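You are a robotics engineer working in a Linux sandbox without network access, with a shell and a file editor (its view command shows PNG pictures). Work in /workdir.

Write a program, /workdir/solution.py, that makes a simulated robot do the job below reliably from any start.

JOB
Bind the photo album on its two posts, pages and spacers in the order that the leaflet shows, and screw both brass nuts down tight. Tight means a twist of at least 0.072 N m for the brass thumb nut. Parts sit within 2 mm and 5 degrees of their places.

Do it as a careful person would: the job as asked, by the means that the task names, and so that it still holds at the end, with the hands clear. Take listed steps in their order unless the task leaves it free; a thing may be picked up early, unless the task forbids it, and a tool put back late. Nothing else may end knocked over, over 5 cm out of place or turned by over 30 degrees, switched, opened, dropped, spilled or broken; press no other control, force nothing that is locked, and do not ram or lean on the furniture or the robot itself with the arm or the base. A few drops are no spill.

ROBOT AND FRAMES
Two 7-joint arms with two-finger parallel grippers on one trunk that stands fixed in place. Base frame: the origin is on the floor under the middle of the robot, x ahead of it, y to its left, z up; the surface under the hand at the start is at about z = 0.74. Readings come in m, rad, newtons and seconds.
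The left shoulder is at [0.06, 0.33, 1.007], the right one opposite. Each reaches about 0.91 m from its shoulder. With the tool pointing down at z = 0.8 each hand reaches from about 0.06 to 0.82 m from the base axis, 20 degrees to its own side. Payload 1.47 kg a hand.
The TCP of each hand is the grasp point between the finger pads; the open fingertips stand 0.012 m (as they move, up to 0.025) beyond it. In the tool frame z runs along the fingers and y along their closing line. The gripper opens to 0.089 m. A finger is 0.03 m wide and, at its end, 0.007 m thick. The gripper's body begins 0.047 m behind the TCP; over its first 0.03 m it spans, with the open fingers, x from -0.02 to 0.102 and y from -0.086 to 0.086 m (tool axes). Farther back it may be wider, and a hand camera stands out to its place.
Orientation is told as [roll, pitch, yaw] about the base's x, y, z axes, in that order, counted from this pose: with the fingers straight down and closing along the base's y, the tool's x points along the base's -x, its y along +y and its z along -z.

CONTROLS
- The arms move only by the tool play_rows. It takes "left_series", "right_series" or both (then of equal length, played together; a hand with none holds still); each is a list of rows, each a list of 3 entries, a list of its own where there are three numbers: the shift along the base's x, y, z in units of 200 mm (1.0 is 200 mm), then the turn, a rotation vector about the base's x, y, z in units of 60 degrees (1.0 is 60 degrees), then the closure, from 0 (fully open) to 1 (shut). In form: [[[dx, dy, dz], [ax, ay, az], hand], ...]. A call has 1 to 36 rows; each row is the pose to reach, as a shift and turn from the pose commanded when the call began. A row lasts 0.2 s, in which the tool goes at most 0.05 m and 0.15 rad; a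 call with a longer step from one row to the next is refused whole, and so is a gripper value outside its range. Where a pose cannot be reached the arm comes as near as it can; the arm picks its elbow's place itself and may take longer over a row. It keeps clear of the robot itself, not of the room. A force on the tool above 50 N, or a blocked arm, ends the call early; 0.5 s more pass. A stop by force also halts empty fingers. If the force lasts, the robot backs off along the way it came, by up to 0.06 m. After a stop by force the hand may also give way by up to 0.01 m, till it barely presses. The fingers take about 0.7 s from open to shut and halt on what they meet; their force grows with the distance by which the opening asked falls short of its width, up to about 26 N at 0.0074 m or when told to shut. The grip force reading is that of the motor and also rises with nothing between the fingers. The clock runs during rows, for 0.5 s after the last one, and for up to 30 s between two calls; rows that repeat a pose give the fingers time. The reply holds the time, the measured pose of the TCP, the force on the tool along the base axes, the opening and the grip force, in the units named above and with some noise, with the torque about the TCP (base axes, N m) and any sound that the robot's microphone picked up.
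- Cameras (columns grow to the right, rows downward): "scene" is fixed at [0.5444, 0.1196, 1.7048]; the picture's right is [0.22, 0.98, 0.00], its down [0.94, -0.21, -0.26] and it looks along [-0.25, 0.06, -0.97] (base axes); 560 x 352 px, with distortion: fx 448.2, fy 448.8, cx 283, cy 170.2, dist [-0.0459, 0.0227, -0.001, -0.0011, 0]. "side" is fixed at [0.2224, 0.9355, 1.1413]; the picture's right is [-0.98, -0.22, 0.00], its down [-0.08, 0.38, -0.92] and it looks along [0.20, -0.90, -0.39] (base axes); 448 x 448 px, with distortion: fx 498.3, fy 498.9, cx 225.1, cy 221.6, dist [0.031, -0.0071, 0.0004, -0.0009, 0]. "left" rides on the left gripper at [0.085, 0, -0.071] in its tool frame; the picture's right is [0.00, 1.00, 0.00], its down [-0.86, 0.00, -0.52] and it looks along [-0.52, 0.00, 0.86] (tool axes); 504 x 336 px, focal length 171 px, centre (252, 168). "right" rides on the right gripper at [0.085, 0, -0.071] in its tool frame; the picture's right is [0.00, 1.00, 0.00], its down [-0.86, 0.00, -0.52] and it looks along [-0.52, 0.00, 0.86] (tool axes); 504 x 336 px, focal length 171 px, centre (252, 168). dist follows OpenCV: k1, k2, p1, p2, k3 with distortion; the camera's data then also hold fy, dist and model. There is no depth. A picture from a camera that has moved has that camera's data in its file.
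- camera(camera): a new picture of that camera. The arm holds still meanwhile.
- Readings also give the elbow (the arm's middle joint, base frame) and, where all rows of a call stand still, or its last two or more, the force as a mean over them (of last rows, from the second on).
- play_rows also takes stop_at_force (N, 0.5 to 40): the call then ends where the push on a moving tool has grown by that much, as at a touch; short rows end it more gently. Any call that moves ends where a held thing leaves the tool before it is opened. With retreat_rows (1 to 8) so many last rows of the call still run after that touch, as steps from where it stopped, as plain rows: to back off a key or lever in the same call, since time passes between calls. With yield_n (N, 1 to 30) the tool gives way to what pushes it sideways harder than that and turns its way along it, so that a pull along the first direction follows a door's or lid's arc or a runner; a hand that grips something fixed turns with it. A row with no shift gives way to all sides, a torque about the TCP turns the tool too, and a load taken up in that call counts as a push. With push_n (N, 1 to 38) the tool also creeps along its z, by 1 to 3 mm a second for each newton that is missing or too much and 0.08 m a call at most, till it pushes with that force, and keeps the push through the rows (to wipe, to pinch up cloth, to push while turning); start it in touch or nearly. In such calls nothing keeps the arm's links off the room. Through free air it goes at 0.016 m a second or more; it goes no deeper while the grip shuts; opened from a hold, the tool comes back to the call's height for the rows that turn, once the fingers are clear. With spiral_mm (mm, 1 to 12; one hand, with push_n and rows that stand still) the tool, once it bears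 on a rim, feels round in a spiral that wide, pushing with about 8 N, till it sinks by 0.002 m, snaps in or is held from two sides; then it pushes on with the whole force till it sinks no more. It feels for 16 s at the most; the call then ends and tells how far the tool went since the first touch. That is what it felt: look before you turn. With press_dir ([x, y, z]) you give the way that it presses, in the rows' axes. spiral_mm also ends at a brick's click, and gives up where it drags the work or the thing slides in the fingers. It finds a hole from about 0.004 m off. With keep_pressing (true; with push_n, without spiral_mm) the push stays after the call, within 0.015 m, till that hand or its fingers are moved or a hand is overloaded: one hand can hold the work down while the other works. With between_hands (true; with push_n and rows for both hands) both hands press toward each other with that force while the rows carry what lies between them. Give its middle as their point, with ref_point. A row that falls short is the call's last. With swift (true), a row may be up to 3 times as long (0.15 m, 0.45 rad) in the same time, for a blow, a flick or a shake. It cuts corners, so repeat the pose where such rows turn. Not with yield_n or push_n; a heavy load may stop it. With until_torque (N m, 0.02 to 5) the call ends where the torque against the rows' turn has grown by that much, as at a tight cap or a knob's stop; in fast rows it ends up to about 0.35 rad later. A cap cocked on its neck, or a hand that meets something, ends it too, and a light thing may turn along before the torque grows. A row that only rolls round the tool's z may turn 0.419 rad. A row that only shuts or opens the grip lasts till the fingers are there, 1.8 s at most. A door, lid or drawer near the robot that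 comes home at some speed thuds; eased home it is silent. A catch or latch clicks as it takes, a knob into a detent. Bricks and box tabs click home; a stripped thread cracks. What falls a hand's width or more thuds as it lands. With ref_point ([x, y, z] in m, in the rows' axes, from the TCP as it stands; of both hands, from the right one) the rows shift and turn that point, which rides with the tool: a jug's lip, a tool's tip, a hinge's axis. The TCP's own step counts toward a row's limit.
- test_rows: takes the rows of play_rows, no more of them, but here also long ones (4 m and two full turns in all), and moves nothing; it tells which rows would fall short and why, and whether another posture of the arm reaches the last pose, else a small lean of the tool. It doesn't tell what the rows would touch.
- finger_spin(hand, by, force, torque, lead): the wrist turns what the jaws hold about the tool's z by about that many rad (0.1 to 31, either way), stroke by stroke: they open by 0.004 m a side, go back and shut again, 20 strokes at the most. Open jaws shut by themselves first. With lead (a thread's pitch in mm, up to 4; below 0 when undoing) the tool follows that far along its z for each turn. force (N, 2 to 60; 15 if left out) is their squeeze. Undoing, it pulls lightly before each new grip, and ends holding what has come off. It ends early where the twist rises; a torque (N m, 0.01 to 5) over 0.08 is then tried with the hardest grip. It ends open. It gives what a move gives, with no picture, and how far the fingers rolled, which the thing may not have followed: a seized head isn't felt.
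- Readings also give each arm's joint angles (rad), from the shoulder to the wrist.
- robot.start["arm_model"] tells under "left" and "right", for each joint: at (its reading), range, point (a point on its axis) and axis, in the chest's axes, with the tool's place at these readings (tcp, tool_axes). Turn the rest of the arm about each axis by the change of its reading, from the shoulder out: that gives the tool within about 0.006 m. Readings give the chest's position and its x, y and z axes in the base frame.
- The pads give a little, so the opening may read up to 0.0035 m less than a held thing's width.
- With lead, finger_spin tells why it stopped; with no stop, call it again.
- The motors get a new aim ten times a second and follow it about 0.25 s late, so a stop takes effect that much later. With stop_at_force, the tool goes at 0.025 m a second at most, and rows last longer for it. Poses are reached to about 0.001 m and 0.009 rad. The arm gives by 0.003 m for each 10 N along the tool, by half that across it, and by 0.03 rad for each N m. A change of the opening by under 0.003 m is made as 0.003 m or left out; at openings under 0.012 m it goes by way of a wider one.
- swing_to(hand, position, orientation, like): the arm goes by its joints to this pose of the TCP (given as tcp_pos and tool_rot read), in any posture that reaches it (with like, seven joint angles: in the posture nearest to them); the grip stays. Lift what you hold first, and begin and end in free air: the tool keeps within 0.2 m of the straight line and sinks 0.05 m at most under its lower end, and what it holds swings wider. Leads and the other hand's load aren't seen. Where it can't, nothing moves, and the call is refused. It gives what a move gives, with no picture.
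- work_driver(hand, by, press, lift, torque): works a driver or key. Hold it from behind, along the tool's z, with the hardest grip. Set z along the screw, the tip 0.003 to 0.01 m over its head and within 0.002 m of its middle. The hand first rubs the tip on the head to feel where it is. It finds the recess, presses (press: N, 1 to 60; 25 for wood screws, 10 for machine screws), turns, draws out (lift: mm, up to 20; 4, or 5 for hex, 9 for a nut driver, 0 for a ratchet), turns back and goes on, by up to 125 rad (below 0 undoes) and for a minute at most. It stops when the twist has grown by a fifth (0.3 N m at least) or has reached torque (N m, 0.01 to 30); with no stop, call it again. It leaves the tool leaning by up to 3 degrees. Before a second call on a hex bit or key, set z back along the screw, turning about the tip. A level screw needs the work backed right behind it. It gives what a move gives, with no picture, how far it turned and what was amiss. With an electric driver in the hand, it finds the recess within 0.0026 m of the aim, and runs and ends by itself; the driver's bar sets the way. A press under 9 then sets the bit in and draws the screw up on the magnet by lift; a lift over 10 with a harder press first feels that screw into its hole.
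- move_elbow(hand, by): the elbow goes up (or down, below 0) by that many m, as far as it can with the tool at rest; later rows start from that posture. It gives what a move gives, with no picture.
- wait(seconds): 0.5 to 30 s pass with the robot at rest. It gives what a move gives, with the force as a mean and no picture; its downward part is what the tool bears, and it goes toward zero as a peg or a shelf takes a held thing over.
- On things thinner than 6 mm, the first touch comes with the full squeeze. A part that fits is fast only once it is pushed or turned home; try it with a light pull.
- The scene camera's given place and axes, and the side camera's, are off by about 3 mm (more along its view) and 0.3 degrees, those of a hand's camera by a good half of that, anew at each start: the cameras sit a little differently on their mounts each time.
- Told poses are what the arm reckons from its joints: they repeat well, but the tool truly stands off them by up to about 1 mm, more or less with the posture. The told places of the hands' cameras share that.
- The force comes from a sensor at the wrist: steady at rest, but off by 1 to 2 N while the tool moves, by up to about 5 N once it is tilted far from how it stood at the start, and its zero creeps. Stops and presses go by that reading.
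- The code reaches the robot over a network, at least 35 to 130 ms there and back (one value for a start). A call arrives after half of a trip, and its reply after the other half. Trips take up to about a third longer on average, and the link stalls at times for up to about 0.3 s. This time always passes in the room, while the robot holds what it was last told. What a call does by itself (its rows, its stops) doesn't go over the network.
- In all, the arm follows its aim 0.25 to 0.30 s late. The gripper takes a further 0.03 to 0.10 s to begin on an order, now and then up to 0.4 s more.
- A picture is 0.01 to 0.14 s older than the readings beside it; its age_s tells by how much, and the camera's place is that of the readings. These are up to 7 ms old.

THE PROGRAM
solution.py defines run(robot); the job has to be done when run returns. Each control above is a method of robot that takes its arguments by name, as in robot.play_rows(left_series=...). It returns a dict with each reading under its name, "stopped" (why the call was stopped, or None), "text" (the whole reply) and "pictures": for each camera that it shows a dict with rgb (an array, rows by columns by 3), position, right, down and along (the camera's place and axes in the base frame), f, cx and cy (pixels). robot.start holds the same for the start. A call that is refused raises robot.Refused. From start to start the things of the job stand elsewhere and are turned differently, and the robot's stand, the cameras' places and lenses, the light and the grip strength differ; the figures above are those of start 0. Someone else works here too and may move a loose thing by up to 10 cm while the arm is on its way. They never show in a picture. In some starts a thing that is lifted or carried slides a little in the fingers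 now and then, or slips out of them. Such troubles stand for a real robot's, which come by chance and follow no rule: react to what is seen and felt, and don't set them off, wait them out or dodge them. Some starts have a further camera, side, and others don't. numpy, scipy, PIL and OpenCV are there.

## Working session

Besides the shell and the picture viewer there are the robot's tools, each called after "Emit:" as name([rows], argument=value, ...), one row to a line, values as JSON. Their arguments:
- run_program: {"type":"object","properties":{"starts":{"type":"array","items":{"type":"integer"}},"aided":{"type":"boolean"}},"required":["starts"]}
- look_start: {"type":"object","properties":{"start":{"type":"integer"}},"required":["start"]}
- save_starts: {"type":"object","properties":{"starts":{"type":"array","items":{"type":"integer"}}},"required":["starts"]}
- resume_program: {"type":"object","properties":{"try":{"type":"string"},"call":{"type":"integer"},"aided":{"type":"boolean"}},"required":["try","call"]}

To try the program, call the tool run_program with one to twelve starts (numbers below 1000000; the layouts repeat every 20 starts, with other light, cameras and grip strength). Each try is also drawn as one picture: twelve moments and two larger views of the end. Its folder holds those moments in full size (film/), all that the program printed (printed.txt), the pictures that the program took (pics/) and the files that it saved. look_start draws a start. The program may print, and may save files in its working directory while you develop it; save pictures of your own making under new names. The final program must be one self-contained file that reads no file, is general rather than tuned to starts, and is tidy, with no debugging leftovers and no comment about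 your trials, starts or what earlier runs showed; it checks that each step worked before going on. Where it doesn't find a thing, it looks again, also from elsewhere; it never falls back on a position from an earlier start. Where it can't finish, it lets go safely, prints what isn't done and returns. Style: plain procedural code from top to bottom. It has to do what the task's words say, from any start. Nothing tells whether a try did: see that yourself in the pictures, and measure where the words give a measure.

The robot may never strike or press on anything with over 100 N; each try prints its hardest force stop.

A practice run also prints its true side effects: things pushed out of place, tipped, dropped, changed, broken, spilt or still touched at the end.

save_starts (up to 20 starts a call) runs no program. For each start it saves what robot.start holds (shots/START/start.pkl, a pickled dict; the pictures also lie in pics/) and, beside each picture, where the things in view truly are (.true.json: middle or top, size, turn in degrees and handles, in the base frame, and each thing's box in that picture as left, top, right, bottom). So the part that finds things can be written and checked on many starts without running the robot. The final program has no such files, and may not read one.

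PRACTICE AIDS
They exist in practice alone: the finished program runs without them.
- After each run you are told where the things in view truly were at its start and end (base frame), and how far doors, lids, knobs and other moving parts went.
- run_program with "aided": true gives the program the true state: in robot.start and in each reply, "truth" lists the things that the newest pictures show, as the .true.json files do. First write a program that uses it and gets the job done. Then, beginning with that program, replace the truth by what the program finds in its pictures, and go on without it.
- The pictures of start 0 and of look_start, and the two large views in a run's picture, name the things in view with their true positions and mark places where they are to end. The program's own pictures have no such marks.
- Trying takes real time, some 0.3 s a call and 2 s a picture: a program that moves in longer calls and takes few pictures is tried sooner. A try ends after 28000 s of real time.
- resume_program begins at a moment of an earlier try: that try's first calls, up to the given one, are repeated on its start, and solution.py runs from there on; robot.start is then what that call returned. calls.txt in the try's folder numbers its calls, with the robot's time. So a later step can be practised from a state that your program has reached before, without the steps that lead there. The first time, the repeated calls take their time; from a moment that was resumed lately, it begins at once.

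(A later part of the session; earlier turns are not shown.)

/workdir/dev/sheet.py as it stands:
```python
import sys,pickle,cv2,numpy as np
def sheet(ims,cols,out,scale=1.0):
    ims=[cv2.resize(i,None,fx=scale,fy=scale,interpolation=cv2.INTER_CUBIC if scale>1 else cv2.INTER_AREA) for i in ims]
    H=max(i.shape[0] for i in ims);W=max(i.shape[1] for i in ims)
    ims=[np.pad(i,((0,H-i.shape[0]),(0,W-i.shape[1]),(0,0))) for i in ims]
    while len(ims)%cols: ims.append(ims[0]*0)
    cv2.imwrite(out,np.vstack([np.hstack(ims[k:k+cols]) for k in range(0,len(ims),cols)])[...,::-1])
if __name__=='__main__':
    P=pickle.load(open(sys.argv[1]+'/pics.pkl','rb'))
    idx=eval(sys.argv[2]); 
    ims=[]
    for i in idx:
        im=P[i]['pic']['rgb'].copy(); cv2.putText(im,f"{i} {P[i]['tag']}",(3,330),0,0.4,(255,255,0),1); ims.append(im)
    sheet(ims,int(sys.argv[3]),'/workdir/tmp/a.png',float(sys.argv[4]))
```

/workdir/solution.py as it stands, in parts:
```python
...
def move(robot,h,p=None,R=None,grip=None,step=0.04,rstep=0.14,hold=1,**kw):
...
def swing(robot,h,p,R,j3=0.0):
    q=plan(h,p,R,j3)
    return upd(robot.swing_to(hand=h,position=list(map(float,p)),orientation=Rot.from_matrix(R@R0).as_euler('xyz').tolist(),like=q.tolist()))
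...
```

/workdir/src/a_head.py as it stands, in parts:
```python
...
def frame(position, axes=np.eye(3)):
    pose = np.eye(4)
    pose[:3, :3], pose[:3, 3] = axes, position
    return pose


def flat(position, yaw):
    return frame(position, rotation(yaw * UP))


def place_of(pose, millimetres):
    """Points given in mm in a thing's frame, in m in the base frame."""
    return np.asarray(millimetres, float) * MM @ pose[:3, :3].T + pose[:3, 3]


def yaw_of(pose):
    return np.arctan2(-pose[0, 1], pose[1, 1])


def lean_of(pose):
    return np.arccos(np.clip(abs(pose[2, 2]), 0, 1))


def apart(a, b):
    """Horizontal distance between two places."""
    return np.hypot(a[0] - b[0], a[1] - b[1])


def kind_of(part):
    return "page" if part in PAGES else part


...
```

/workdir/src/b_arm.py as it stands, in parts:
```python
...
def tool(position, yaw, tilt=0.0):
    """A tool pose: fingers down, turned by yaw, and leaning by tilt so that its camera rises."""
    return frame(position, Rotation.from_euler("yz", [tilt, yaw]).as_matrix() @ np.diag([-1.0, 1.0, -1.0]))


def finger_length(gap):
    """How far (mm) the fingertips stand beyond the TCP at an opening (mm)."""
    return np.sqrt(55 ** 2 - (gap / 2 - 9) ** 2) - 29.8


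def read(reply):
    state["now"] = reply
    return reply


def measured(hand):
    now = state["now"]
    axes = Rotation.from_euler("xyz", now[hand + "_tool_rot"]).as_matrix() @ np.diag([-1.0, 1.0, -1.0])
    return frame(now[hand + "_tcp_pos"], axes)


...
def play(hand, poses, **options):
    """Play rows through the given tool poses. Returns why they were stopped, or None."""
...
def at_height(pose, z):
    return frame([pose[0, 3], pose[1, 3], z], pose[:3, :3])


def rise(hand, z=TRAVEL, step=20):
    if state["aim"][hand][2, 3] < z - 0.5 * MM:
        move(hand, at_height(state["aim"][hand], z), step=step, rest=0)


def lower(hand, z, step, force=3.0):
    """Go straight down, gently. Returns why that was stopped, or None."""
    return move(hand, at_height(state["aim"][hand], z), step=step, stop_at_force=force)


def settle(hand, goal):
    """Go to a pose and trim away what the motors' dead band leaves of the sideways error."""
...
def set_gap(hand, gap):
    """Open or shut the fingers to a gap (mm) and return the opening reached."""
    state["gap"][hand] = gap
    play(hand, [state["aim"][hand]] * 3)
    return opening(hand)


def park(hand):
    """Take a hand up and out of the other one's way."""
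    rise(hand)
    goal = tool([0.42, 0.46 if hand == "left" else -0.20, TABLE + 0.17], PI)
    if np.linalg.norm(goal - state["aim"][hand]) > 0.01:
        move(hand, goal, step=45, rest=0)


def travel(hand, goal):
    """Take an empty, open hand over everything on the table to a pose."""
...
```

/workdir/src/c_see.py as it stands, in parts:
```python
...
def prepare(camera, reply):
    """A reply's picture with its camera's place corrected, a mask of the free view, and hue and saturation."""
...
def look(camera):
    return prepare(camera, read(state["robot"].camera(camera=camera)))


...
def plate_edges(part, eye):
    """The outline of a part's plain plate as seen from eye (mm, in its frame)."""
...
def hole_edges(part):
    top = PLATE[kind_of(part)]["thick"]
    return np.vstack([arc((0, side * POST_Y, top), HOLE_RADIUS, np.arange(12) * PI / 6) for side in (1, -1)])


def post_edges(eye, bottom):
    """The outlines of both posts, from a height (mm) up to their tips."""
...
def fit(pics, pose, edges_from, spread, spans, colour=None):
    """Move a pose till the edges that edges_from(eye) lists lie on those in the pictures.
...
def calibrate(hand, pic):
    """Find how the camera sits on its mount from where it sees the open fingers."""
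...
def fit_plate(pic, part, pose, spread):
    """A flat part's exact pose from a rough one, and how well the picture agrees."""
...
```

View /workdir/tmp/a.png

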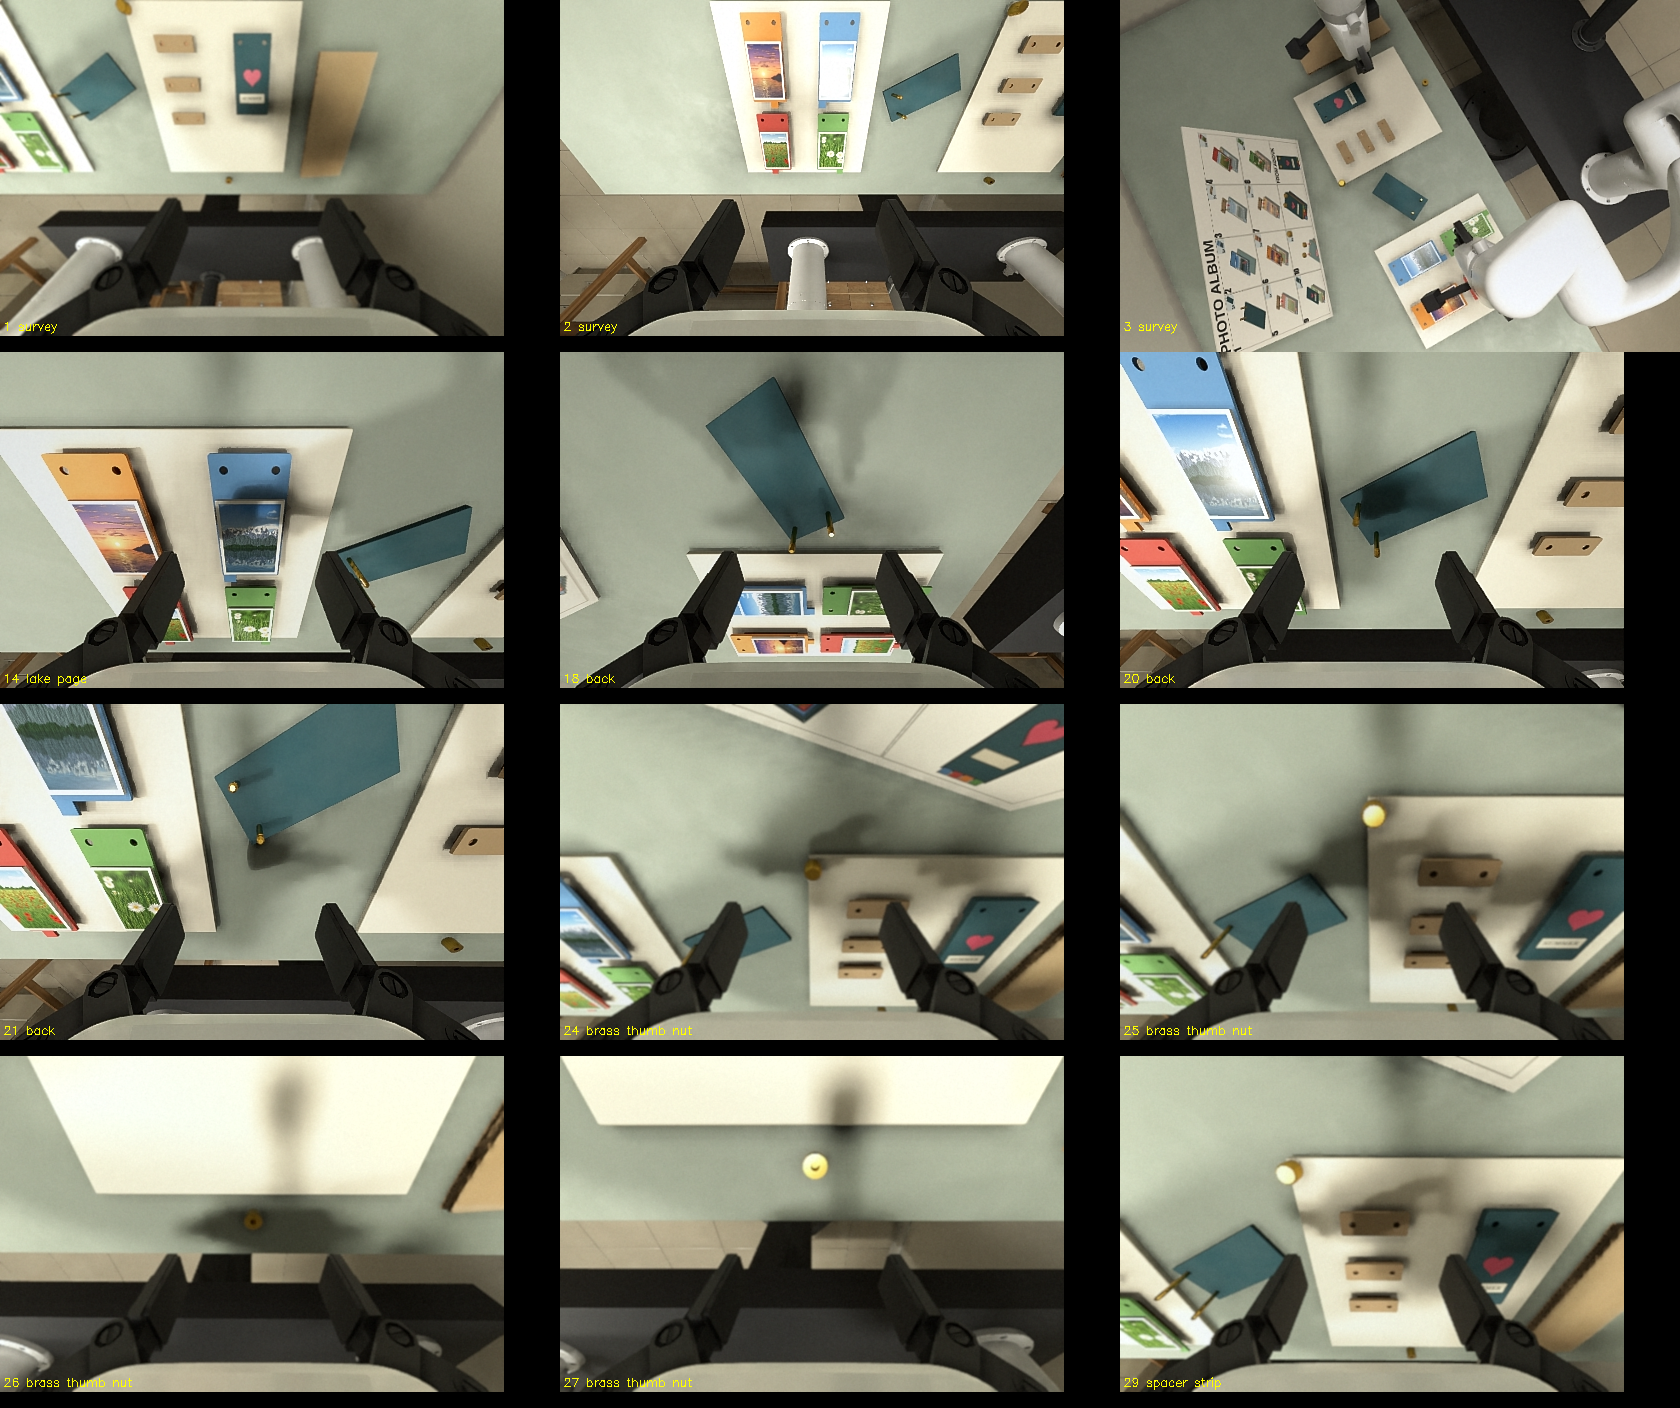

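```bash
cd /workdir && sed -i '/\[:0\])/d' src/c_see.py && cat > dev/tail.py <<'EOF'


# ======== development recorder ========
import pickle, traceback, time
np.set_printoptions(precision=2, suppress=True, linewidth=200)
_NAME={'blue':'lake page','red':'poppies page','orange':'sunset page','green':'daisies page','spacer':'spacer strip','cover':'album cover','back':'album back'}
_PICS=[]; _LOG=[]; _print=print
def note(*a):
    _LOG.append('# '+' '.join(str(x) for x in a))
def print(*a):
    note('PRINT',*a); _print(*a)
def _brief(r,h):
    return f"p{(np.array(r[h+'_tcp_pos'])*1e3).round(1).tolist()} r{r[h+'_tool_rot']} F{r[h+'_ft_force']} T{r[h+'_wrist_torque']} w{r[h+'_width']*1e3:.1f} g{r[h+'_grasp_force']} j3={r[h+'_joint angles'][2]:.2f} j7={r[h+'_joint angles'][6]:.2f}"
class _Proxy:
    def __init__(s,robot): s._r=robot; s.start=robot.start; s.Refused=robot.Refused; s.n=0
    def __getattr__(s,name):
        def call(**k):
            import sys
            f=sys._getframe(1); chain=[]
            while f and len(chain)<6:
                if f.f_code.co_name not in ('play','run','<listcomp>','wrapped'): chain.append(f.f_code.co_name)
                if f.f_code.co_name=='run': break
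                f=f.f_back
            tag='<'.join(chain)
            s.n+=1
            try: r=getattr(s._r,name)(**k)
            except Exception as e:
                _LOG.append(f'{s.n} {name} {tag} REFUSED {e}'); raise
            h=k.get('hand') or ('left' if 'left_series' in k else 'right' if 'right_series' in k else None)
            opts={a:b for a,b in k.items() if not a.endswith('_series') and a not in ('hand','like','position','orientation')}
            line=f"{s.n} t{r['clock']:.1f} {name} {tag} {opts or ''}"
            if h: line+=f" {h[0].upper()} "+_brief(r,h)
            if name=='camera':
                line+=f" PIC{len(_PICS)}"
                _PICS.append(dict(tag=f"{s.n} {tag}",cam=k['camera'],pic=r['pictures'][k['camera']],state={a:b for a,b in r.items() if a!='pictures'},
                    mount=dict(state.get('mount',{})),balance=dict(state.get('balance',{})),album=state.get('album'),stack=list(state.get('stack',[]))))
            if r['stopped']: line+=' STOP:'+r['stopped'][:160]
            _LOG.append(line)
            if name!='camera':
                for l in r['text'].split('\n'):
                    if l.strip() and not l.startswith(('left_','right_','chest','clock','stops so','left joints','right joints')) and not (r['stopped'] and r['stopped'][:30] in l): _LOG.append('      > '+l[:400])
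            return r
        return call
def true_poses(part):
    tr=state['now'].get('truth') or []
    out=[]
    for t in tr:
        if t['name']==_NAME.get(part,'brass thumb nut'):
            off={'page':52,'spacer':0,'cover':47,'back':47}.get(kind_of(part),0)
            T=flat(t['centre'],np.radians(t['yaw']+90)); out.append((flat(place_of(T,(off,0,0)),yaw_of(T)),t))
    return out
def _show(p): return f"{(p[:3,3]*1e3).round(1).tolist()} yaw {np.degrees(yaw_of(p)):.1f} lean {np.degrees(lean_of(p)):.1f}"
def _fmt(x):
    if isinstance(x,np.ndarray) and x.shape==(4,4): return _show(x)
    if isinstance(x,(tuple,list)): return '('+', '.join(_fmt(y) for y in x)+')'
    if isinstance(x,dict): return 'pic' if 'rgb' in x else '{'+', '.join(f'{a}: {_fmt(b)}' for a,b in x.items())+'}'
    if isinstance(x,(float,np.floating)): return f'{x:.4g}'
    if isinstance(x,np.ndarray): return str(x.round(4).tolist()) if x.size<10 else 'array'
    return str(x)[:40]
def _trace(name):
    fn=globals().get(name)
    if not fn: return
    def wrapped(*a,**k):
        try: r=fn(*a,**k)
        except Failed as e:
            note(name,[x for x in a if isinstance(x,str)],'FAILED',e); raise
        parts=[x for x in a if isinstance(x,str) and x in _NAME] or (['nut'] if 'nut' in name else ['back'] if 'album' in name else [])
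        p=r[0] if isinstance(r,tuple) and len(r) else r
        extra=''
        if parts and isinstance(p,np.ndarray) and p.shape==(4,4) and true_poses(parts[0]):
            T,t=min(true_poses(parts[0]),key=lambda q: apart(q[0][:3,3],p[:3,3]))
            extra=f" | true {_show(T)} tilt {t['tilt']}"
        note(name,[x for x in a if isinstance(x,str)],'->',_fmt(r)+extra)
        return r
    globals()[name]=wrapped
for _n in TRACE: _trace(_n)
_run=run
def run(robot):
    t0=time.process_time()
    try: _run(_Proxy(robot))
    except Exception:
        _LOG.append(traceback.format_exc()); _print(traceback.format_exc()[-1200:])
    _print('clock %.0f cpu %.0f pics %d'%(state['now']['clock'],time.process_time()-t0,len(_PICS)))
    open('log.txt','w').write('\n'.join(_LOG)+'\n')
    pickle.dump(_PICS,open('pics.pkl','wb'))
EOF
cat > build.sh <<'EOF'
#!/bin/bash
# usage: build.sh [final | extra dev file]
cd /workdir
if [ "$1" = final ]; then cat src/[a-z]_*.py > solution.py
else ( cat src/[a-z]_*.py; [ -n "$1" ] && cat $1; cat dev/trace.py dev/tail.py ) > solution.py; fi
python3 -m py_compile solution.py && wc -l solution.py
EOF
chmod +x build.sh
cat > dev/trace.py <<'EOF'
TRACE=['fit_plate','fit_album','calibrate','grasp','fit_held','find_part','fit_nut','find_board','examine_nut','held_nut']
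EOF
cat > dev/e1.py <<'EOF'

def start_up(robot):
    start=robot.start
    state.update(robot=robot, now=start, model=start["arm_model"], mount={}, balance={}, stack=[], gap={h:FULL_GAP for h in HANDS})
    state["aim"]={h:measured(h) for h in HANDS}
    for h in HANDS: calibrate(h, prepare(h,start))

def grasp(hand, goal, tips, width, slack=12):
    shut, wide = finger_length(width) * MM, finger_length(width + slack) * MM
    state["gap"][hand] = width + slack
    move(hand, at_height(goal, state["aim"][hand][2,3]), rest=0)
    move(hand, at_height(goal, tips + wide + 0.014), step=15, rest=0)
    settle(hand, at_height(goal, tips + wide + 0.014))
    if lower(hand, tips + wide - 0.001, 2):
        floor = measured(hand)[2, 3] - wide
        note('floor',floor)
        tips = max(tips, floor + 0.0008)
    move(hand, at_height(state["aim"][hand], tips + shut))
    return set_gap(hand, width - 8)

def fit_album(pic, pose, bottom):
    return fit([pic], pose, lambda eye: post_edges(eye, bottom), (2,2,0.5,0,0,3), (3,2,1.5,1.5))

def over(pose, x, z): return tool([*place_of(pose,(x,0,0))[:2], z], yaw_of(pose)+PI)

def run(robot):
    start_up(robot)
    T={p:[q[0] for q in true_poses(p)] for p in _NAME}
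    tr=robot.start['truth']
    for h,y in (('left',0.32),('right',-0.12)):
        swing(h, tool([0.47,y,0.98],PI,0.35))
    for h in HANDS: look(h)
    look('scene')
    pb=[t for t in tr if t['name']=='album page board'][0]['centre']
    back=T['back'][0]; back[2,3]=TABLE
    target=flat([pb[0]+0.0,pb[1]-0.21,TABLE],0)
    h='left'
    travel(h, over(back,-40,TRAVEL))
    back,q=fit_plate(look(h),'back',back,(4,4,2,0,0,5))
    grasp(h, over(back,-40,TRAVEL), TABLE, 60)
    hold=np.linalg.inv(measured(h))@back
    z=state['aim'][h][2,3]
    rise(h, z+0.04); look(h)
    goal=target@np.linalg.inv(hold)
    move(h, at_height(goal,z+0.04)); move(h, at_height(goal,z+0.006), step=10); lower(h,z-0.001,1.5)
    set_gap(h,75); rise(h)
    album,q=fit_plate(look(h),'back',target,(4,4,2,0,0,5))
    level=4
    for part in ('blue','spacer','red','spacer','orange','spacer','green','cover'):
        h='left' if part in PAGES else 'right'
        plate=PLATE[kind_of(part)]
        pose=T[part].pop(); pose[2,3]=RIBS
        if part=='spacer' and abs(yaw_of(pose))>2: pose=pose@flat([0,0,0],PI)
        travel(h, over(pose,plate['grip'],TRAVEL))
        pose,q=fit_plate(look(h),part,pose,(4,4,2,0,0,5))
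        grasp(h, over(pose,plate['grip'],TRAVEL), RIBS-0.002, 56)
        pose,q=fit_plate(look(h),part,pose,(2,2,1,0,0,3))
        hold=np.linalg.inv(measured(h))@pose
        rise(h, TRAVEL, step=10)
        def carry(goal): return goal@np.linalg.inv(hold)
        def level_tool(goal):
            t=carry(goal); return tool(t[:3,3],yaw_of(t))
        o=HANDS[1-HANDS.index(h)]; park(o)
        hover=level_tool(album@frame([-0.03,0,0.047+plate['under']*MM]))
        move(h, at_height(hover,TRAVEL),rest=0); move(h,hover,rest=2)
        pic=look(h)
        held,q=fit_plate(pic,part,measured(h)@hold,(2,2,1,1,2,3))
        hold=np.linalg.inv(measured(h))@held
        album,q=fit_album(pic,album,level+1)
        goal=level_tool(album@frame([0,0,0.044+plate['under']*MM]))
        settle(h,goal)
        look(h)
        z=goal[2,3]
        stopped=lower(h,z-0.009,1)
        if not stopped: stopped=lower(h,z-0.044+level*MM+0.003,2.5)
        print(part, 'stopped' if stopped else 'ok', 'depth %.1f'%((z-measured(h)[2,3])*1e3-4), state['now'][h+'_ft_force'])
        look(h)
        if stopped and z-measured(h)[2,3]<0.008: return
        set_gap(h,68); rise(h)
        look(h)
        level+=plate['thick']+plate['under']
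    park('left'); park('right'); look('scene')
EOF
./build.sh dev/e1.py
```

```text
728 solution.py
```

Emit:
run_program(starts=[4], aided=true)

```text
start 4: the program ran to its end; ended at 8 s after 3 calls; force stops 0; side effects: none; picture: runs/006_start4/film.png
truly, at the start (base frame, m): album back middle [0.567, 0.129, 0.76], turned -54.0 degrees; lake page middle [0.603, 0.28, 0.759], turned -90.0 degrees; spacer strip middle [0.644, -0.026, 0.757], turned -91.0 degrees; poppies page middle [0.467, 0.39, 0.759], turned -90.0 degrees; spacer strip middle [0.589, -0.026, 0.757], turned -91.0 degrees; sunset page middle [0.603, 0.39, 0.759], turned -90.0 degrees; spacer strip middle [0.534, -0.025, 0.757], turned -91.0 degrees; daisies page middle [0.467, 0.28, 0.759], turned -90.0 degrees; album cover middle [0.598, -0.141, 0.756], turned -91.0 degrees; brass thumb nut middle [0.403, -0.121, 0.747], turned -81.0 degrees; brass thumb nut middle [0.475, -0.07, 0.754], turned -179.0 degrees; album cover board middle [0.554, -0.086, 0.748], turned -91.0 degrees; album page board middle [0.54, 0.335, 0.748], turned -90.0 degrees; cardboard base middle [0.55, -0.3, 0.745], turned 95.0 degrees; photo album leaflet middle [0.855, 0.218, 0.873], turned -103.0 degrees
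truly, at the end (base frame, m): album back middle [0.567, 0.129, 0.76], turned -54.0 degrees; lake page middle [0.603, 0.28, 0.759], turned -90.0 degrees; spacer strip middle [0.644, -0.026, 0.757], turned -91.0 degrees; poppies page middle [0.467, 0.39, 0.759], turned -90.0 degrees; spacer strip middle [0.589, -0.026, 0.757], turned -91.0 degrees; sunset page middle [0.603, 0.39, 0.759], turned -90.0 degrees; spacer strip middle [0.534, -0.025, 0.757], turned -91.0 degrees; daisies page middle [0.467, 0.28, 0.759], turned -90.0 degrees; album cover middle [0.598, -0.141, 0.756], turned -91.0 degrees; brass thumb nut middle [0.403, -0.121, 0.747], turned -81.0 degrees; brass thumb nut middle [0.475, -0.07, 0.754], turned -179.0 degrees; album page board middle [0.54, 0.335, 0.748], turned -90.0 degrees; album cover board middle [0.554, -0.086, 0.748], turned -91.0 degrees; cardboard base middle [0.55, -0.3, 0.745], turned 95.0 degrees; photo album leaflet middle [0.855, 0.218, 0.873], turned -103.0 degrees
Traceback (most recent call last):
  File "solution.py", line 723, in run
    try: _run(_Proxy(robot))
         ~~~~^^^^^^^^^^^^^^^
  File "solution.py", line 592, in run
    for h in HANDS: look(h)
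                    ~~~~^^^
  File "solution.py", line 361, in look
    return prepare(camera, read(state["robot"].camera(camera=camera)))
                                ~~~~~~~~~~~~~~~~~~~~~^^^^^^^^^^^^^^^
  File "solution.py", line 674, in call
    line=f"{s.n} t{r['clock']:.1f} {name} {tag} {opts or ''}"
                   ~^^^^^^^^^
KeyError: 'clock'

clock 8 cpu 0 pics 0
```

```bash
cd /workdir && python3 - <<'EOF'
import re
s=open('src/b_arm.py').read()
s=s.replace('''    state["now"] = reply
    return reply''','''    state["now"] = {**state["now"], **reply}
    return reply''')
open('src/b_arm.py','w').write(s)
s=open('dev/tail.py').read()
s=s.replace('''            h=k.get('hand')''','''            r0=r; r={**state['now'],**r}
            if name=='camera' and not _PICS: _LOG.append(str(list(r0))+r0['text'][:600])
            h=k.get('hand')''').replace('''            return r
        return call''','''            return r0
        return call''')
open('dev/tail.py','w').write(s)
EOF
./build.sh dev/e1.py
```

```text
730 solution.py
```

Emit:
run_program(starts=[4], aided=true)

```text
start 4: the program ran to its end; ended at 57 s after 47 calls; force stops 0; side effects: al lake is still touched; picture: runs/007_start4/film.png
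truly, at the start (base frame, m): album back middle [0.567, 0.129, 0.76], turned -54.0 degrees; lake page middle [0.603, 0.28, 0.759], turned -90.0 degrees; spacer strip middle [0.644, -0.026, 0.757], turned -91.0 degrees; poppies page middle [0.467, 0.39, 0.759], turned -90.0 degrees; spacer strip middle [0.589, -0.026, 0.757], turned -91.0 degrees; sunset page middle [0.603, 0.39, 0.759], turned -90.0 degrees; spacer strip middle [0.534, -0.025, 0.757], turned -91.0 degrees; daisies page middle [0.467, 0.28, 0.759], turned -90.0 degrees; album cover middle [0.598, -0.141, 0.756], turned -91.0 degrees; brass thumb nut middle [0.403, -0.121, 0.747], turned -81.0 degrees; brass thumb nut middle [0.475, -0.07, 0.754], turned -179.0 degrees; album cover board middle [0.554, -0.086, 0.748], turned -91.0 degrees; album page board middle [0.54, 0.335, 0.748], turned -90.0 degrees; cardboard base middle [0.55, -0.3, 0.745], turned 95.0 degrees; photo album leaflet middle [0.855, 0.218, 0.873], turned -103.0 degrees
truly, at the end (base frame, m): album back middle [0.494, 0.125, 0.76], turned -90.0 degrees; lake page middle [0.489, 0.123, 0.781], turned -87.0 degrees; spacer strip middle [0.644, -0.026, 0.757], turned -91.0 degrees; poppies page middle [0.467, 0.39, 0.759], turned -90.0 degrees; spacer strip middle [0.589, -0.026, 0.757], turned -91.0 degrees; sunset page middle [0.603, 0.39, 0.759], turned -90.0 degrees; spacer strip middle [0.534, -0.025, 0.757], turned -91.0 degrees; daisies page middle [0.467, 0.28, 0.759], turned -90.0 degrees; album cover middle [0.598, -0.141, 0.756], turned -91.0 degrees; brass thumb nut middle [0.403, -0.121, 0.747], turned -81.0 degrees; brass thumb nut middle [0.475, -0.07, 0.754], turned -179.0 degrees; album page board middle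 [0.54, 0.335, 0.748], turned -90.0 degrees; album cover board middle [0.554, -0.086, 0.748], turned -91.0 degrees; cardboard base middle [0.55, -0.3, 0.745], turned 95.0 degrees; photo album leaflet middle [0.855, 0.218, 0.873], turned -103.0 degrees
blue stopped depth 3.3 [-0.7, 0.0, -0.3]
clock 57 cpu 0 pics 11
```

```bash
cd /workdir && cut -c1-260 runs/007_start4/log.txt; python3 dev/sheet.py runs/007_start4 "[0,1,2,3,4,5,6,7,8,9,10]" 3 1.0
```

```text
# calibrate ['left'] -> True
# calibrate ['right'] -> True
1 t3.8 swing_to swing  L p[469.6, 319.9, 980.2] r[-0.004, 0.351, 3.142] F[-0.9, 0.7, 0.0] T[-0.1, -0.11, -0.04] w88.9 g0.0 j3=0.00 j7=0.04
2 t8.1 swing_to swing  R p[469.7, -120.0, 980.3] r[-0.002, 0.349, -3.138] F[-0.1, -0.2, 0.3] T[0.03, 0.0, 0.01] w88.9 g0.1 j3=-0.04 j7=0.70
['stopped', 'text', 'taken', 'truth', 'pictures']taken
3 t8.1 camera look {'camera': 'left'} PIC0
4 t8.1 camera look {'camera': 'right'} PIC1
5 t8.1 camera look {'camera': 'scene'} PIC2
6 t9.5 play_rows move<park<travel  R p[419.5, -200.0, 910.1] r[-0.003, 0.002, 3.139] F[-0.1, 0.3, 0.1] T[-0.04, 0.0, 0.0] w88.9 g0.0 j3=-0.20 j7=0.39
7 t11.6 play_rows move<travel  L p[572.9, 132.8, 824.7] r[-0.002, 0.0, -2.513] F[-0.1, -0.2, 0.3] T[0.02, -0.01, 0.0] w88.9 g0.1 j3=0.26 j7=1.10
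8 t12.8 play_rows move<travel  L p[572.9, 133.0, 825.0] r[-0.002, 0.0, -2.513] F[-0.1, 0.0, 0.2] T[0.0, -0.01, 0.0] w88.9 g0.1 j3=0.26 j7=1.10
9 t12.8 camera look {'camera': 'left'} PIC3
# fit_plate ['back'] -> ([604.9, 155.6, 741.3] yaw 35.9 lean 0.0, 0.9783) | true [605.0, 156.6, 760.0] yaw 36.0 lean 0.0 tilt 0
10 t13.6 play_rows move<grasp  L p[572.6, 131.9, 825.3] r[-0.002, 0.0, -2.513] F[-0.3, 0.3, -0.1] T[-0.04, -0.04, 0.0] w71.9 g0.0 j3=0.26 j7=1.10
11 t15.0 play_rows move<grasp  L p[572.4, 132.1, 771.8] r[-0.002, 0.0, -2.513] F[0.0, -0.4, 0.0] T[0.05, 0.01, 0.0] w71.9 g0.0 j3=0.23 j7=1.12
12 t16.4 play_rows move<settle<grasp  L p[572.5, 132.1, 772.0] r[-0.002, 0.0, -2.513] F[-0.2, -0.2, 0.0] T[0.03, -0.02, 0.0] w71.9 g0.1 j3=0.23 j7=1.12
13 t18.8 play_rows move<lower<grasp {'stop_at_force': 3.0} L p[572.8, 132.0, 758.1] r[0.0, 0.0, -2.515] F[-1.1, 0.1, 2.7] T[-0.05, 0.0, -0.04] w71.9 g0.3 j3=0.22 j7=1.13
14 t19.7 play_rows move<grasp  L p[572.6, 132.1, 760.8] r[-0.002, 0.0, -2.513] F[0.3, -0.3, 0.0] T[0.04, 0.05, 0.0] w71.9 g0.1 j3=0.22 j7=1.13
15 t21.1 play_rows set_gap<grasp  L p[572.7, 132.0, 761.1] r[0.0, 0.0, -2.513] F[0.0, -0.3, 0.6] T[0.03, -0.02, 0.0] w60.1 g27.5 j3=0.22 j7=1.12
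# grasp ['left'] -> 60.1
16 t22.3 play_rows move<rise  L p[572.6, 131.7, 801.6] r[0.0, 0.0, -2.513] F[0.5, 0.1, -0.5] T[-0.01, 0.08, 0.0] w60.1 g27.1 j3=0.24 j7=1.11
17 t22.3 camera look {'camera': 'left'} PIC4
18 t24.1 play_rows move  L p[500.0, 124.3, 800.9] r[-0.004, -0.004, -3.14] F[0.0, -0.4, -0.6] T[0.06, 0.01, 0.0] w60.1 g27.3 j3=0.38 j7=0.58
19 t25.7 play_rows move  L p[500.4, 124.9, 766.8] r[-0.004, -0.002, -3.14] F[0.6, -0.2, -0.6] T[0.03, 0.1, 0.0] w60.1 g27.4 j3=0.34 j7=0.61
20 t27.6 play_rows move<lower {'stop_at_force': 3.0} L p[500.5, 124.6, 761.5] r[-0.002, -0.002, -3.14] F[0.6, 0.5, 0.4] T[-0.07, 0.1, 0.01] w60.1 g27.2 j3=0.34 j7=0.62 STOP:stopped in row 6 (left hand): the force on the tool changed by as much as was asked; th
21 t29.0 play_rows set_gap  L p[500.6, 124.6, 761.5] r[-0.002, -0.002, -3.14] F[0.7, 0.6, -0.1] T[-0.09, 0.12, 0.0] w75.2 g0.1 j3=0.34 j7=0.62
22 t30.4 play_rows move<rise  L p[500.2, 125.0, 824.6] r[-0.002, -0.002, -3.138] F[-0.2, -0.5, 0.4] T[0.07, -0.02, 0.0] w75.2 g0.1 j3=0.39 j7=0.55
23 t30.4 camera look {'camera': 'left'} PIC5
# fit_plate ['back'] -> ([540.9, 123.6, 742.0] yaw 0.2 lean 0.0, 0.9565) | true [541.0, 125.0, 760.0] yaw -0.0 lean 0.0 tilt 0
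24 t32.0 play_rows move<travel  L p[643.5, 280.3, 824.3] r[0.0, -0.004, -3.14] F[-0.2, -0.1, 0.0] T[0.01, -0.03, 0.01] w88.9 g0.1 j3=0.26 j7=0.20
25 t33.2 play_rows move<travel  L p[643.1, 280.0, 824.4] r[-0.002, -0.002, -3.14] F[0.2, 0.3, -0.2] T[-0.05, 0.04, 0.0] w88.9 g0.2 j3=0.25 j7=0.20
26 t33.2 camera look {'camera': 'left'} PIC6
# fit_plate ['blue'] -> ([655.2, 279.4, 756.1] yaw 0.2 lean 0.0, 0.9571) | true [655.0, 280.0, 759.0] yaw -0.0 lean 0.0 tilt 0
27 t34.1 play_rows move<grasp  L p[644.0, 278.6, 824.5] r[-0.002, -0.002, -3.14] F[-0.1, 0.0, -0.2] T[-0.01, 0.0, 0.0] w68.0 g0.0 j3=0.25 j7=0.20
28 t35.3 play_rows move<grasp  L p[644.3, 279.4, 786.8] r[-0.002, -0.002, -3.14] F[-0.1, -0.3, 0.3] T[0.04, 0.0, 0.0] w68.0 g0.1 j3=0.24 j7=0.21
29 t36.5 play_rows move<settle<grasp  L p[644.1, 279.3, 787.1] r[-0.002, -0.002, -3.14] F[0.0, 0.0, 0.2] T[-0.01, 0.01, 0.0] w68.0 g0.0 j3=0.24 j7=0.21
30 t37.5 play_rows settle<grasp  L p[643.2, 279.8, 787.2] r[-0.002, -0.002, -3.14] F[0.3, -0.3, -0.1] T[0.03, 0.04, 0.0] w68.0 g0.1 j3=0.24 j7=0.21
31 t38.5 play_rows settle<grasp  L p[643.2, 279.7, 787.1] r[-0.002, -0.002, -3.14] F[0.1, -0.4, 0.0] T[0.05, 0.02, 0.0] w68.0 g0.1 j3=0.24 j7=0.21
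32 t40.8 play_rows move<lower<grasp {'stop_at_force': 3.0} L p[643.4, 279.4, 771.9] r[-0.002, -0.002, -3.14] F[0.2, 0.4, 0.1] T[-0.06, 0.04, 0.0] w68.0 g0.0 j3=0.23 j7=0.22
33 t41.8 play_rows move<grasp  L p[643.0, 279.5, 775.5] r[-0.002, -0.002, -3.14] F[-0.1, 0.1, -0.1] T[-0.02, -0.01, 0.0] w68.0 g0.0 j3=0.23 j7=0.22
34 t43.7 play_rows set_gap<grasp  L p[643.1, 279.5, 775.7] r[-0.002, -0.002, -3.14] F[-0.1, 0.1, -0.2] T[-0.02, 0.0, 0.01] w56.1 g27.3 j3=0.23 j7=0.22
# grasp ['left'] -> 56.1
35 t43.7 camera look {'camera': 'left'} PIC7
# fit_plate ['blue'] -> ([654.8, 278.9, 756.4] yaw -1.0 lean 0.0, 0.9545) | true [655.0, 280.0, 759.0] yaw -0.0 lean 0.0 tilt 1
36 t45.3 play_rows move<rise  L p[642.4, 279.1, 825.3] r[-0.002, -0.002, -3.14] F[0.1, 0.0, -0.1] T[-0.01, 0.02, 0.0] w56.1 g27.8 j3=0.25 j7=0.20
37 t47.5 play_rows move  L p[499.3, 124.3, 825.0] r[-0.005, -0.007, -3.12] F[0.3, 0.3, -0.4] T[-0.03, 0.04, 0.0] w56.1 g27.2 j3=0.35 j7=0.56
38 t48.7 play_rows move  L p[499.1, 123.7, 808.5] r[-0.005, -0.007, -3.12] F[0.3, -0.4, -0.4] T[0.05, 0.04, 0.0] w56.1 g27.6 j3=0.34 j7=0.58
39 t48.7 camera look {'camera': 'left'} PIC8
# fit_plate ['blue'] -> ([510.8, 123.2, 789.2] yaw 0.1 lean 0.4, 0.8864) | true [511.0, 124.9, 792.0] yaw 1.0 lean 0.0 tilt 1
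# fit_album [] -> ([541.1, 124.2, 741.9] yaw 1.9 lean 0.0, 0.7619) | true [541.0, 125.0, 760.0] yaw -0.0 lean 0.0 tilt 0
40 t50.5 play_rows move<settle  L p[530.0, 124.7, 804.3] r[-0.003, -0.002, -3.091] F[0.2, -0.2, 0.1] T[0.02, 0.03, 0.01] w56.1 g27.3 j3=0.35 j7=0.61
41 t51.5 play_rows settle  L p[528.6, 123.8, 805.4] r[-0.003, -0.002, -3.091] F[0.4, -0.1, -0.7] T[0.01, 0.06, 0.0] w56.1 g27.5 j3=0.35 j7=0.61
42 t52.5 play_rows settle  L p[529.9, 124.9, 805.4] r[-0.003, -0.002, -3.091] F[-0.1, 0.2, -0.2] T[-0.03, -0.01, 0.0] w56.1 g27.4 j3=0.35 j7=0.61
43 t53.5 play_rows settle  L p[528.7, 123.9, 805.3] r[-0.003, -0.002, -3.091] F[0.2, 0.1, -0.5] T[-0.02, 0.03, 0.0] w56.1 g27.9 j3=0.35 j7=0.61
44 t54.4 play_rows settle  L p[529.9, 125.0, 805.3] r[-0.003, -0.002, -3.091] F[-0.2, 0.2, -0.5] T[-0.05, -0.03, 0.0] w56.1 g26.7 j3=0.35 j7=0.61
45 t54.4 camera look {'camera': 'left'} PIC9
46 t57.3 play_rows move<lower {'stop_at_force': 3.0} L p[529.3, 124.8, 797.8] r[-0.005, -0.002, -3.091] F[-0.7, 0.0, -0.3] T[0.0, -0.05, 0.0] w56.1 g27.0 j3=0.35 j7=0.61 STOP:stopped in row 11 (left hand): the force on the tool changed by as much as was asked;
# PRINT blue stopped depth 3.3 [-0.7, 0.0, -0.3]
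47 t57.3 camera look {'camera': 'left'} PIC10
```

View /workdir/tmp/a.png

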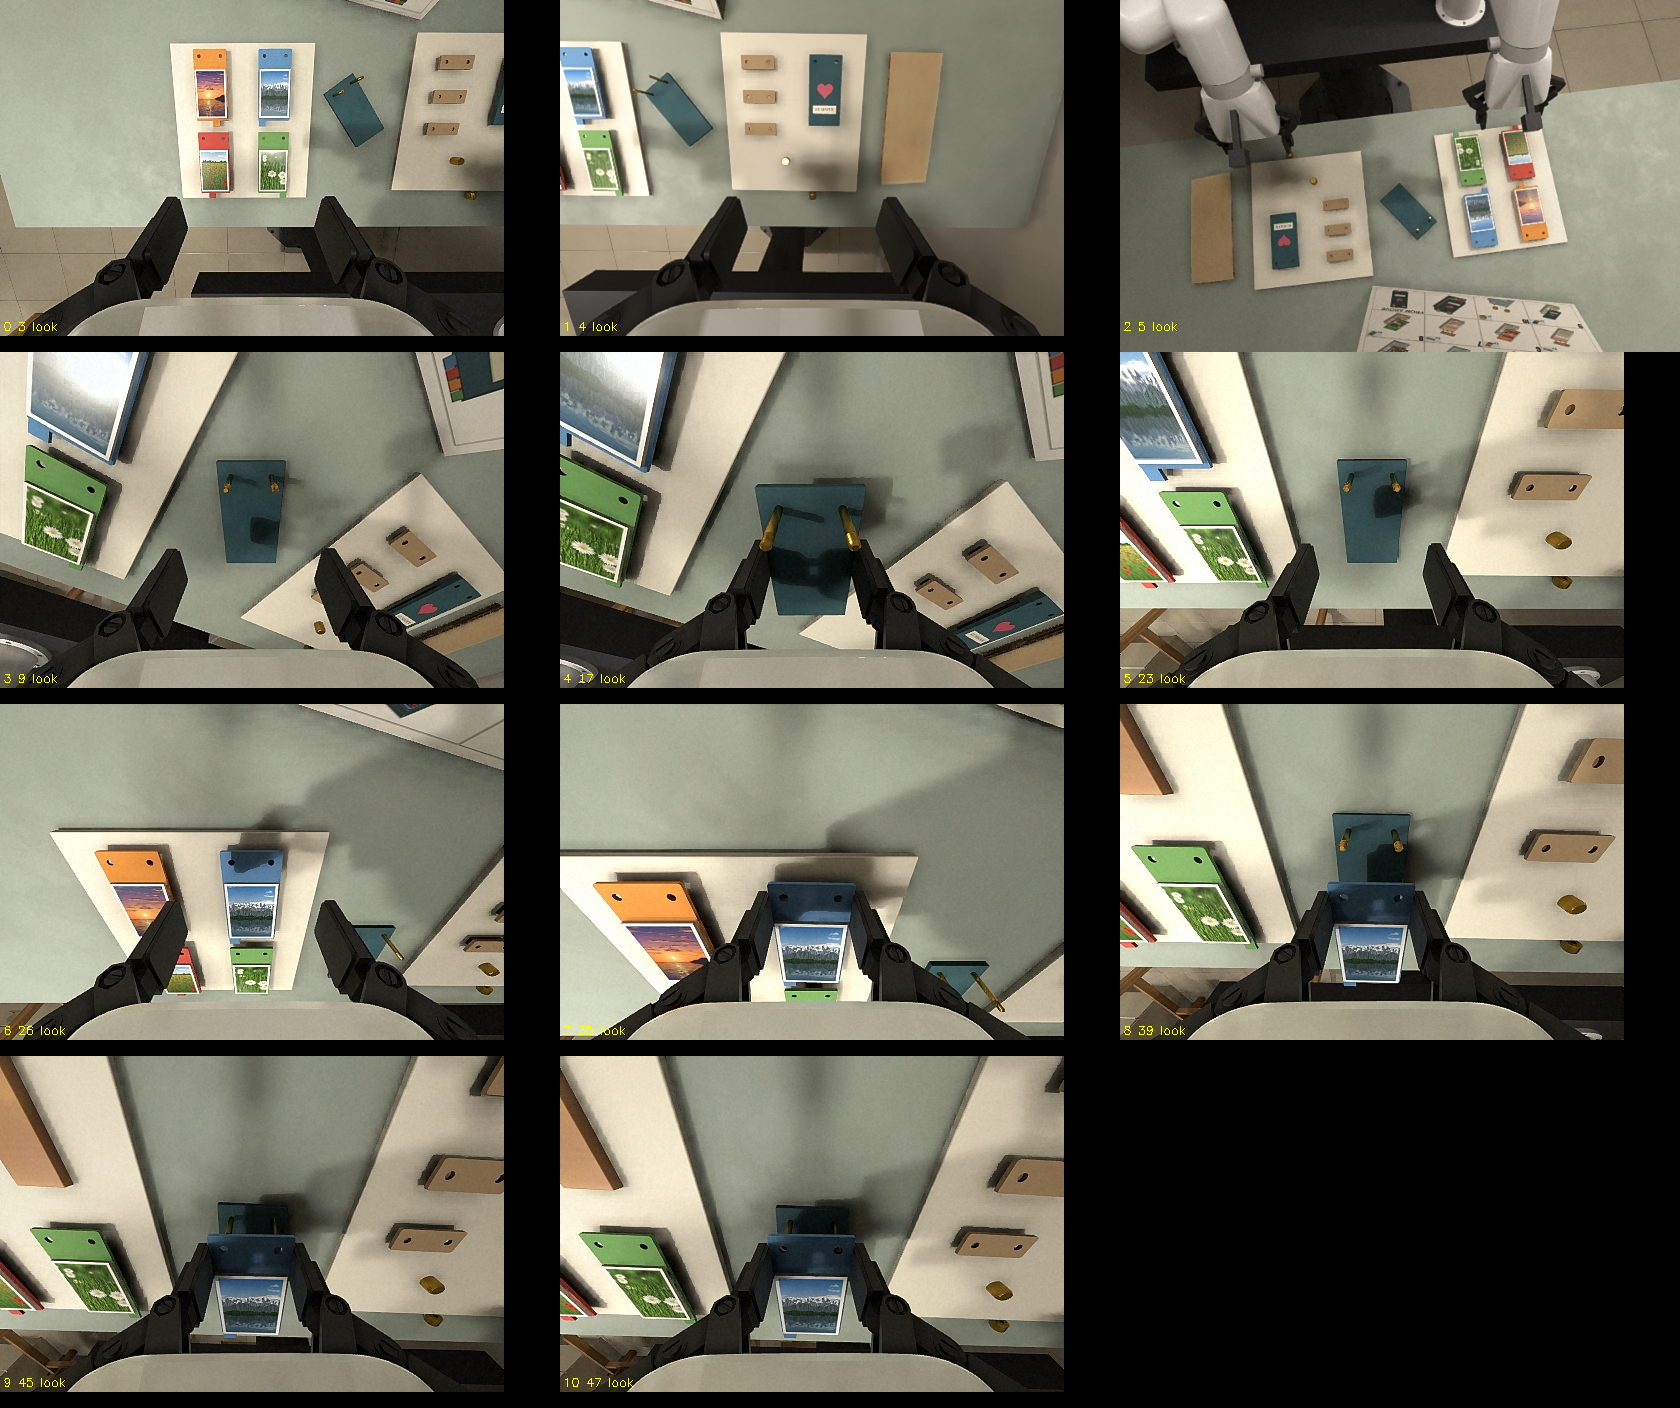

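```bash
cd /workdir && cat runs/005_start0/printed.txt; head -50 runs/007_start4/calls.txt | cut -c1-200 | tail -14
```

```text
cmd [0.2 0.  0. ] err [0.9 0.  0.2] [-0.002, -0.004, 3.138] 6.6
cmd [0.4 0.  0. ] err [0.7 0.  0.2] [-0.002, -0.004, 3.138] 7.6
cmd [0.6 0.  0. ] err [0.5 0.  0.2] [-0.002, -0.004, 3.138] 8.6
cmd [0.8 0.  0. ] err [0.3 0.  0.2] [-0.002, -0.004, 3.138] 9.6
cmd [1. 0. 0.] err [ 0.8 -0.3 -0.2] [-0.002, -0.004, 3.138] 10.6
cmd [1.2 0.  0. ] err [ 0.6 -0.3 -0.1] [-0.002, -0.004, 3.138] 11.6
cmd [1. 0. 0.] err [ 0.8 -0.3 -0.1] [-0.002, -0.004, 3.138] 12.6
cmd [0.8 0.  0. ] err [ 1.  -0.3 -0.1] [-0.002, -0.004, 3.138] 13.6
cmd [0.6 0.  0. ] err [ 0.6 -0.2  0.1] [-0.002, -0.004, 3.138] 14.6
cmd [0.4 0.  0. ] err [ 0.8 -0.2  0. ] [-0.002, -0.004, 3.138] 15.6
cmd [0.2 0.  0. ] err [ 1.  -0.2  0. ] [-0.002, -0.004, 3.138] 16.6
cmd [0. 0. 0.] err [ 1.2 -0.2  0. ] [-0.002, -0.004, 3.138] 17.6
cmd [0.  0.3 0. ] err [ 1.2 -0.5  0. ] [-0.002, -0.004, 3.138] 18.5
cmd [0.  0.6 0. ] err [ 1.2 -0.8  0. ] [-0.002, -0.004, 3.138] 19.5
cmd [0.  0.9 0. ] err [ 1.2 -1.1  0. ] [-0.002, -0.004, 3.138] 20.5
cmd [0.  1.2 0. ] err [-0.   0.   0.1] [-0.002, -0.004, 3.138] 21.5
cmd [0.  1.5 0. ] err [-0.  -0.4  0. ] [-0.002, -0.004, 3.138] 22.5
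cmd [0.  1.2 0. ] err [-0.  0.  0.] [-0.002, -0.004, 3.138] 23.5
cmd [0.  0.9 0. ] err [-0.   0.2  0. ] [-0.002, -0.004, 3.138] 24.5
cmd [0.  0.6 0. ] err [-0.  -0.5 -0.1] [-0.002, -0.004, 3.138] 25.5
cmd [0.  0.3 0. ] err [-0.  -0.1 -0.1] [-0.002, -0.004, 3.138] 26.5
cmd [ 0. -0.  0.] err [0.9 0.  0. ] [-0.002, -0.004, 3.138] 27.5
cmd [ 0. -0. -2.] err [ 0.8  0.  -0.3] [-0.002, -0.004, 3.138] 28.5
cmd [ 0. -0. -4.] err [ 0.6 -1.2 -0. ] [-0.002, -0.004, 3.138] 29.5
cmd [ 0. -0. -6.] err [ 0.6 -1.  -0.1] [-0.002, -0.004, 3.138] 30.5
cmd [ 0. -0. -8.] err [ 0.6 -0.9 -0.2] [-0.002, -0.004, 3.138] 31.5
cmd [  0.  -0. -10.] err [ 0.9 -1.  -0.1] [-0.002, -0.004, 3.138] 32.5
cmd [  0.  -0. -12.] err [ 0.6 -1.  -0.2] [-0.002, -0.004, 3.138] 33.4
cmd [  0.  -0. -14.] err [ 0.6 -0.9 -0.4] [-0.002, -0.004, 3.138] 34.4
cmd [  0.  -0. -16.] err [ 0.7 -0.7 -0.3] [-0.002, -0.004, 3.138] 35.4
cmd [  0.  -0. -16.] err [ 0.8 -0.7 -0.1] [-0.002, -0.004, 3.138] 37.0
cmd [  0.  -0. -16.] err [ 0.8 -0.7 -0.1] [-0.002, -0.004, 3.138] 38.6
cmd [  0.  -0. -12.] err [ 0.7 -0.8 -0.6] [-0.002, -0.004, 3.138] 40.0
cmd [ 0. -0. -8.] err [ 0.2 -0.8 -0.3] [-0.002, -0.004, 3.138] 41.4
cmd [ 0. -0. -4.] err [ 0.8 -0.7 -0.5] [-0.002, -0.004, 3.138] 42.8
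cmd [ 0. -0.  0.] err [ 0.2 -0.5  0.4] [-0.002, -0.004, 3.138] 44.2
cmd [25. -0.  0.] err [ 1.  -0.2  0.3] [-0.002, -0.004, 3.138] 45.2
cmd [25. -0.  0.] err [ 0.5 -0.3  0.3] [-0.002, -0.004, 3.138] 46.0
cmd [ 0. -0.  0.] err [ 0.8 -0.4  0. ] [-0.002, -0.004, 3.138] 47.4
cmd [25. -0.  0.] err [ 1.1 -0.3 -0.6] [-0.002, -0.004, 3.138] 48.4
cmd [25. -0.  0.] err [ 0.5 -0.3 -0.2] [-0.002, -0.004, 3.138] 49.1
cmd [ 0. -0.  0.] err [ 0.6 -0.2 -0.4] [-0.002, -0.004, 3.138] 50.5
cmd [25. -0.  0.] err [ 1.4 -0.1 -0.8] [-0.002, -0.005, 3.138] 51.5
cmd [25. -0.  0.] err [ 0.9 -0.2 -0.7] [-0.002, -0.004, 3.138] 52.3
cmd [ 0. -0.  0.] err [ 0.2 -0.1 -0.8] [-0.002, -0.004, 3.138] 53.7
34 43.7 s play_rows
35 43.7 s camera
36 45.3 s play_rows
37 47.5 s play_rows
38 48.7 s play_rows
39 48.7 s camera
40 50.5 s play_rows
41 51.5 s play_rows
42 52.5 s play_rows
43 53.5 s play_rows
44 54.4 s play_rows
45 54.5 s camera
46 57.3 s play_rows
47 57.3 s camera
```

```bash
cd /workdir && python3 - <<'EOF'
s=open('dev/e1.py').read()
head=s[:s.index('def run(robot)')]
open('dev/ehead.py','w').write(head)
open('dev/e2.py','w').write(head+'''
def run(robot):
    start_up(robot)
    T={p:[q[0] for q in true_poses(p)] for p in _NAME}
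    h='left'; pose=T['blue'][0]; pose[2,3]=RIBS
    swing(h, tool([0.47,0.3,0.98],PI,0.35))
    g=over(pose,-45,0.80)
    travel(h,g)
    c=np.zeros(3)
    for d in [(0,0,0)]+[(0.25,0,0)]*8+[(0,0.25,0)]*8+[(-0.25,0,0)]*6+[(0,-0.25,0)]*6+[(0,0,-0.3)]*5:
        c=c+d
        play(h,[frame(c*MM)@g]*2)
        pic=look(h)
        p,q=fit([pic],pose,lambda eye: np.vstack([plate_edges('blue',eye),hole_edges('blue')]),(3,3,0,0,0,2),(3,2,1.5,1.5))
        m=(measured(h)[:3,3]-g[:3,3])*1e3
        print(c, 'read',m.round(1),'plate',((p[:3,3]-pose[:3,3])*1e3).round(2),round(np.degrees(yaw_of(p)),2), state['now'][h+'_joint angles'])
''')
EOF
./build.sh dev/e2.py
```

```text
689 solution.py
```

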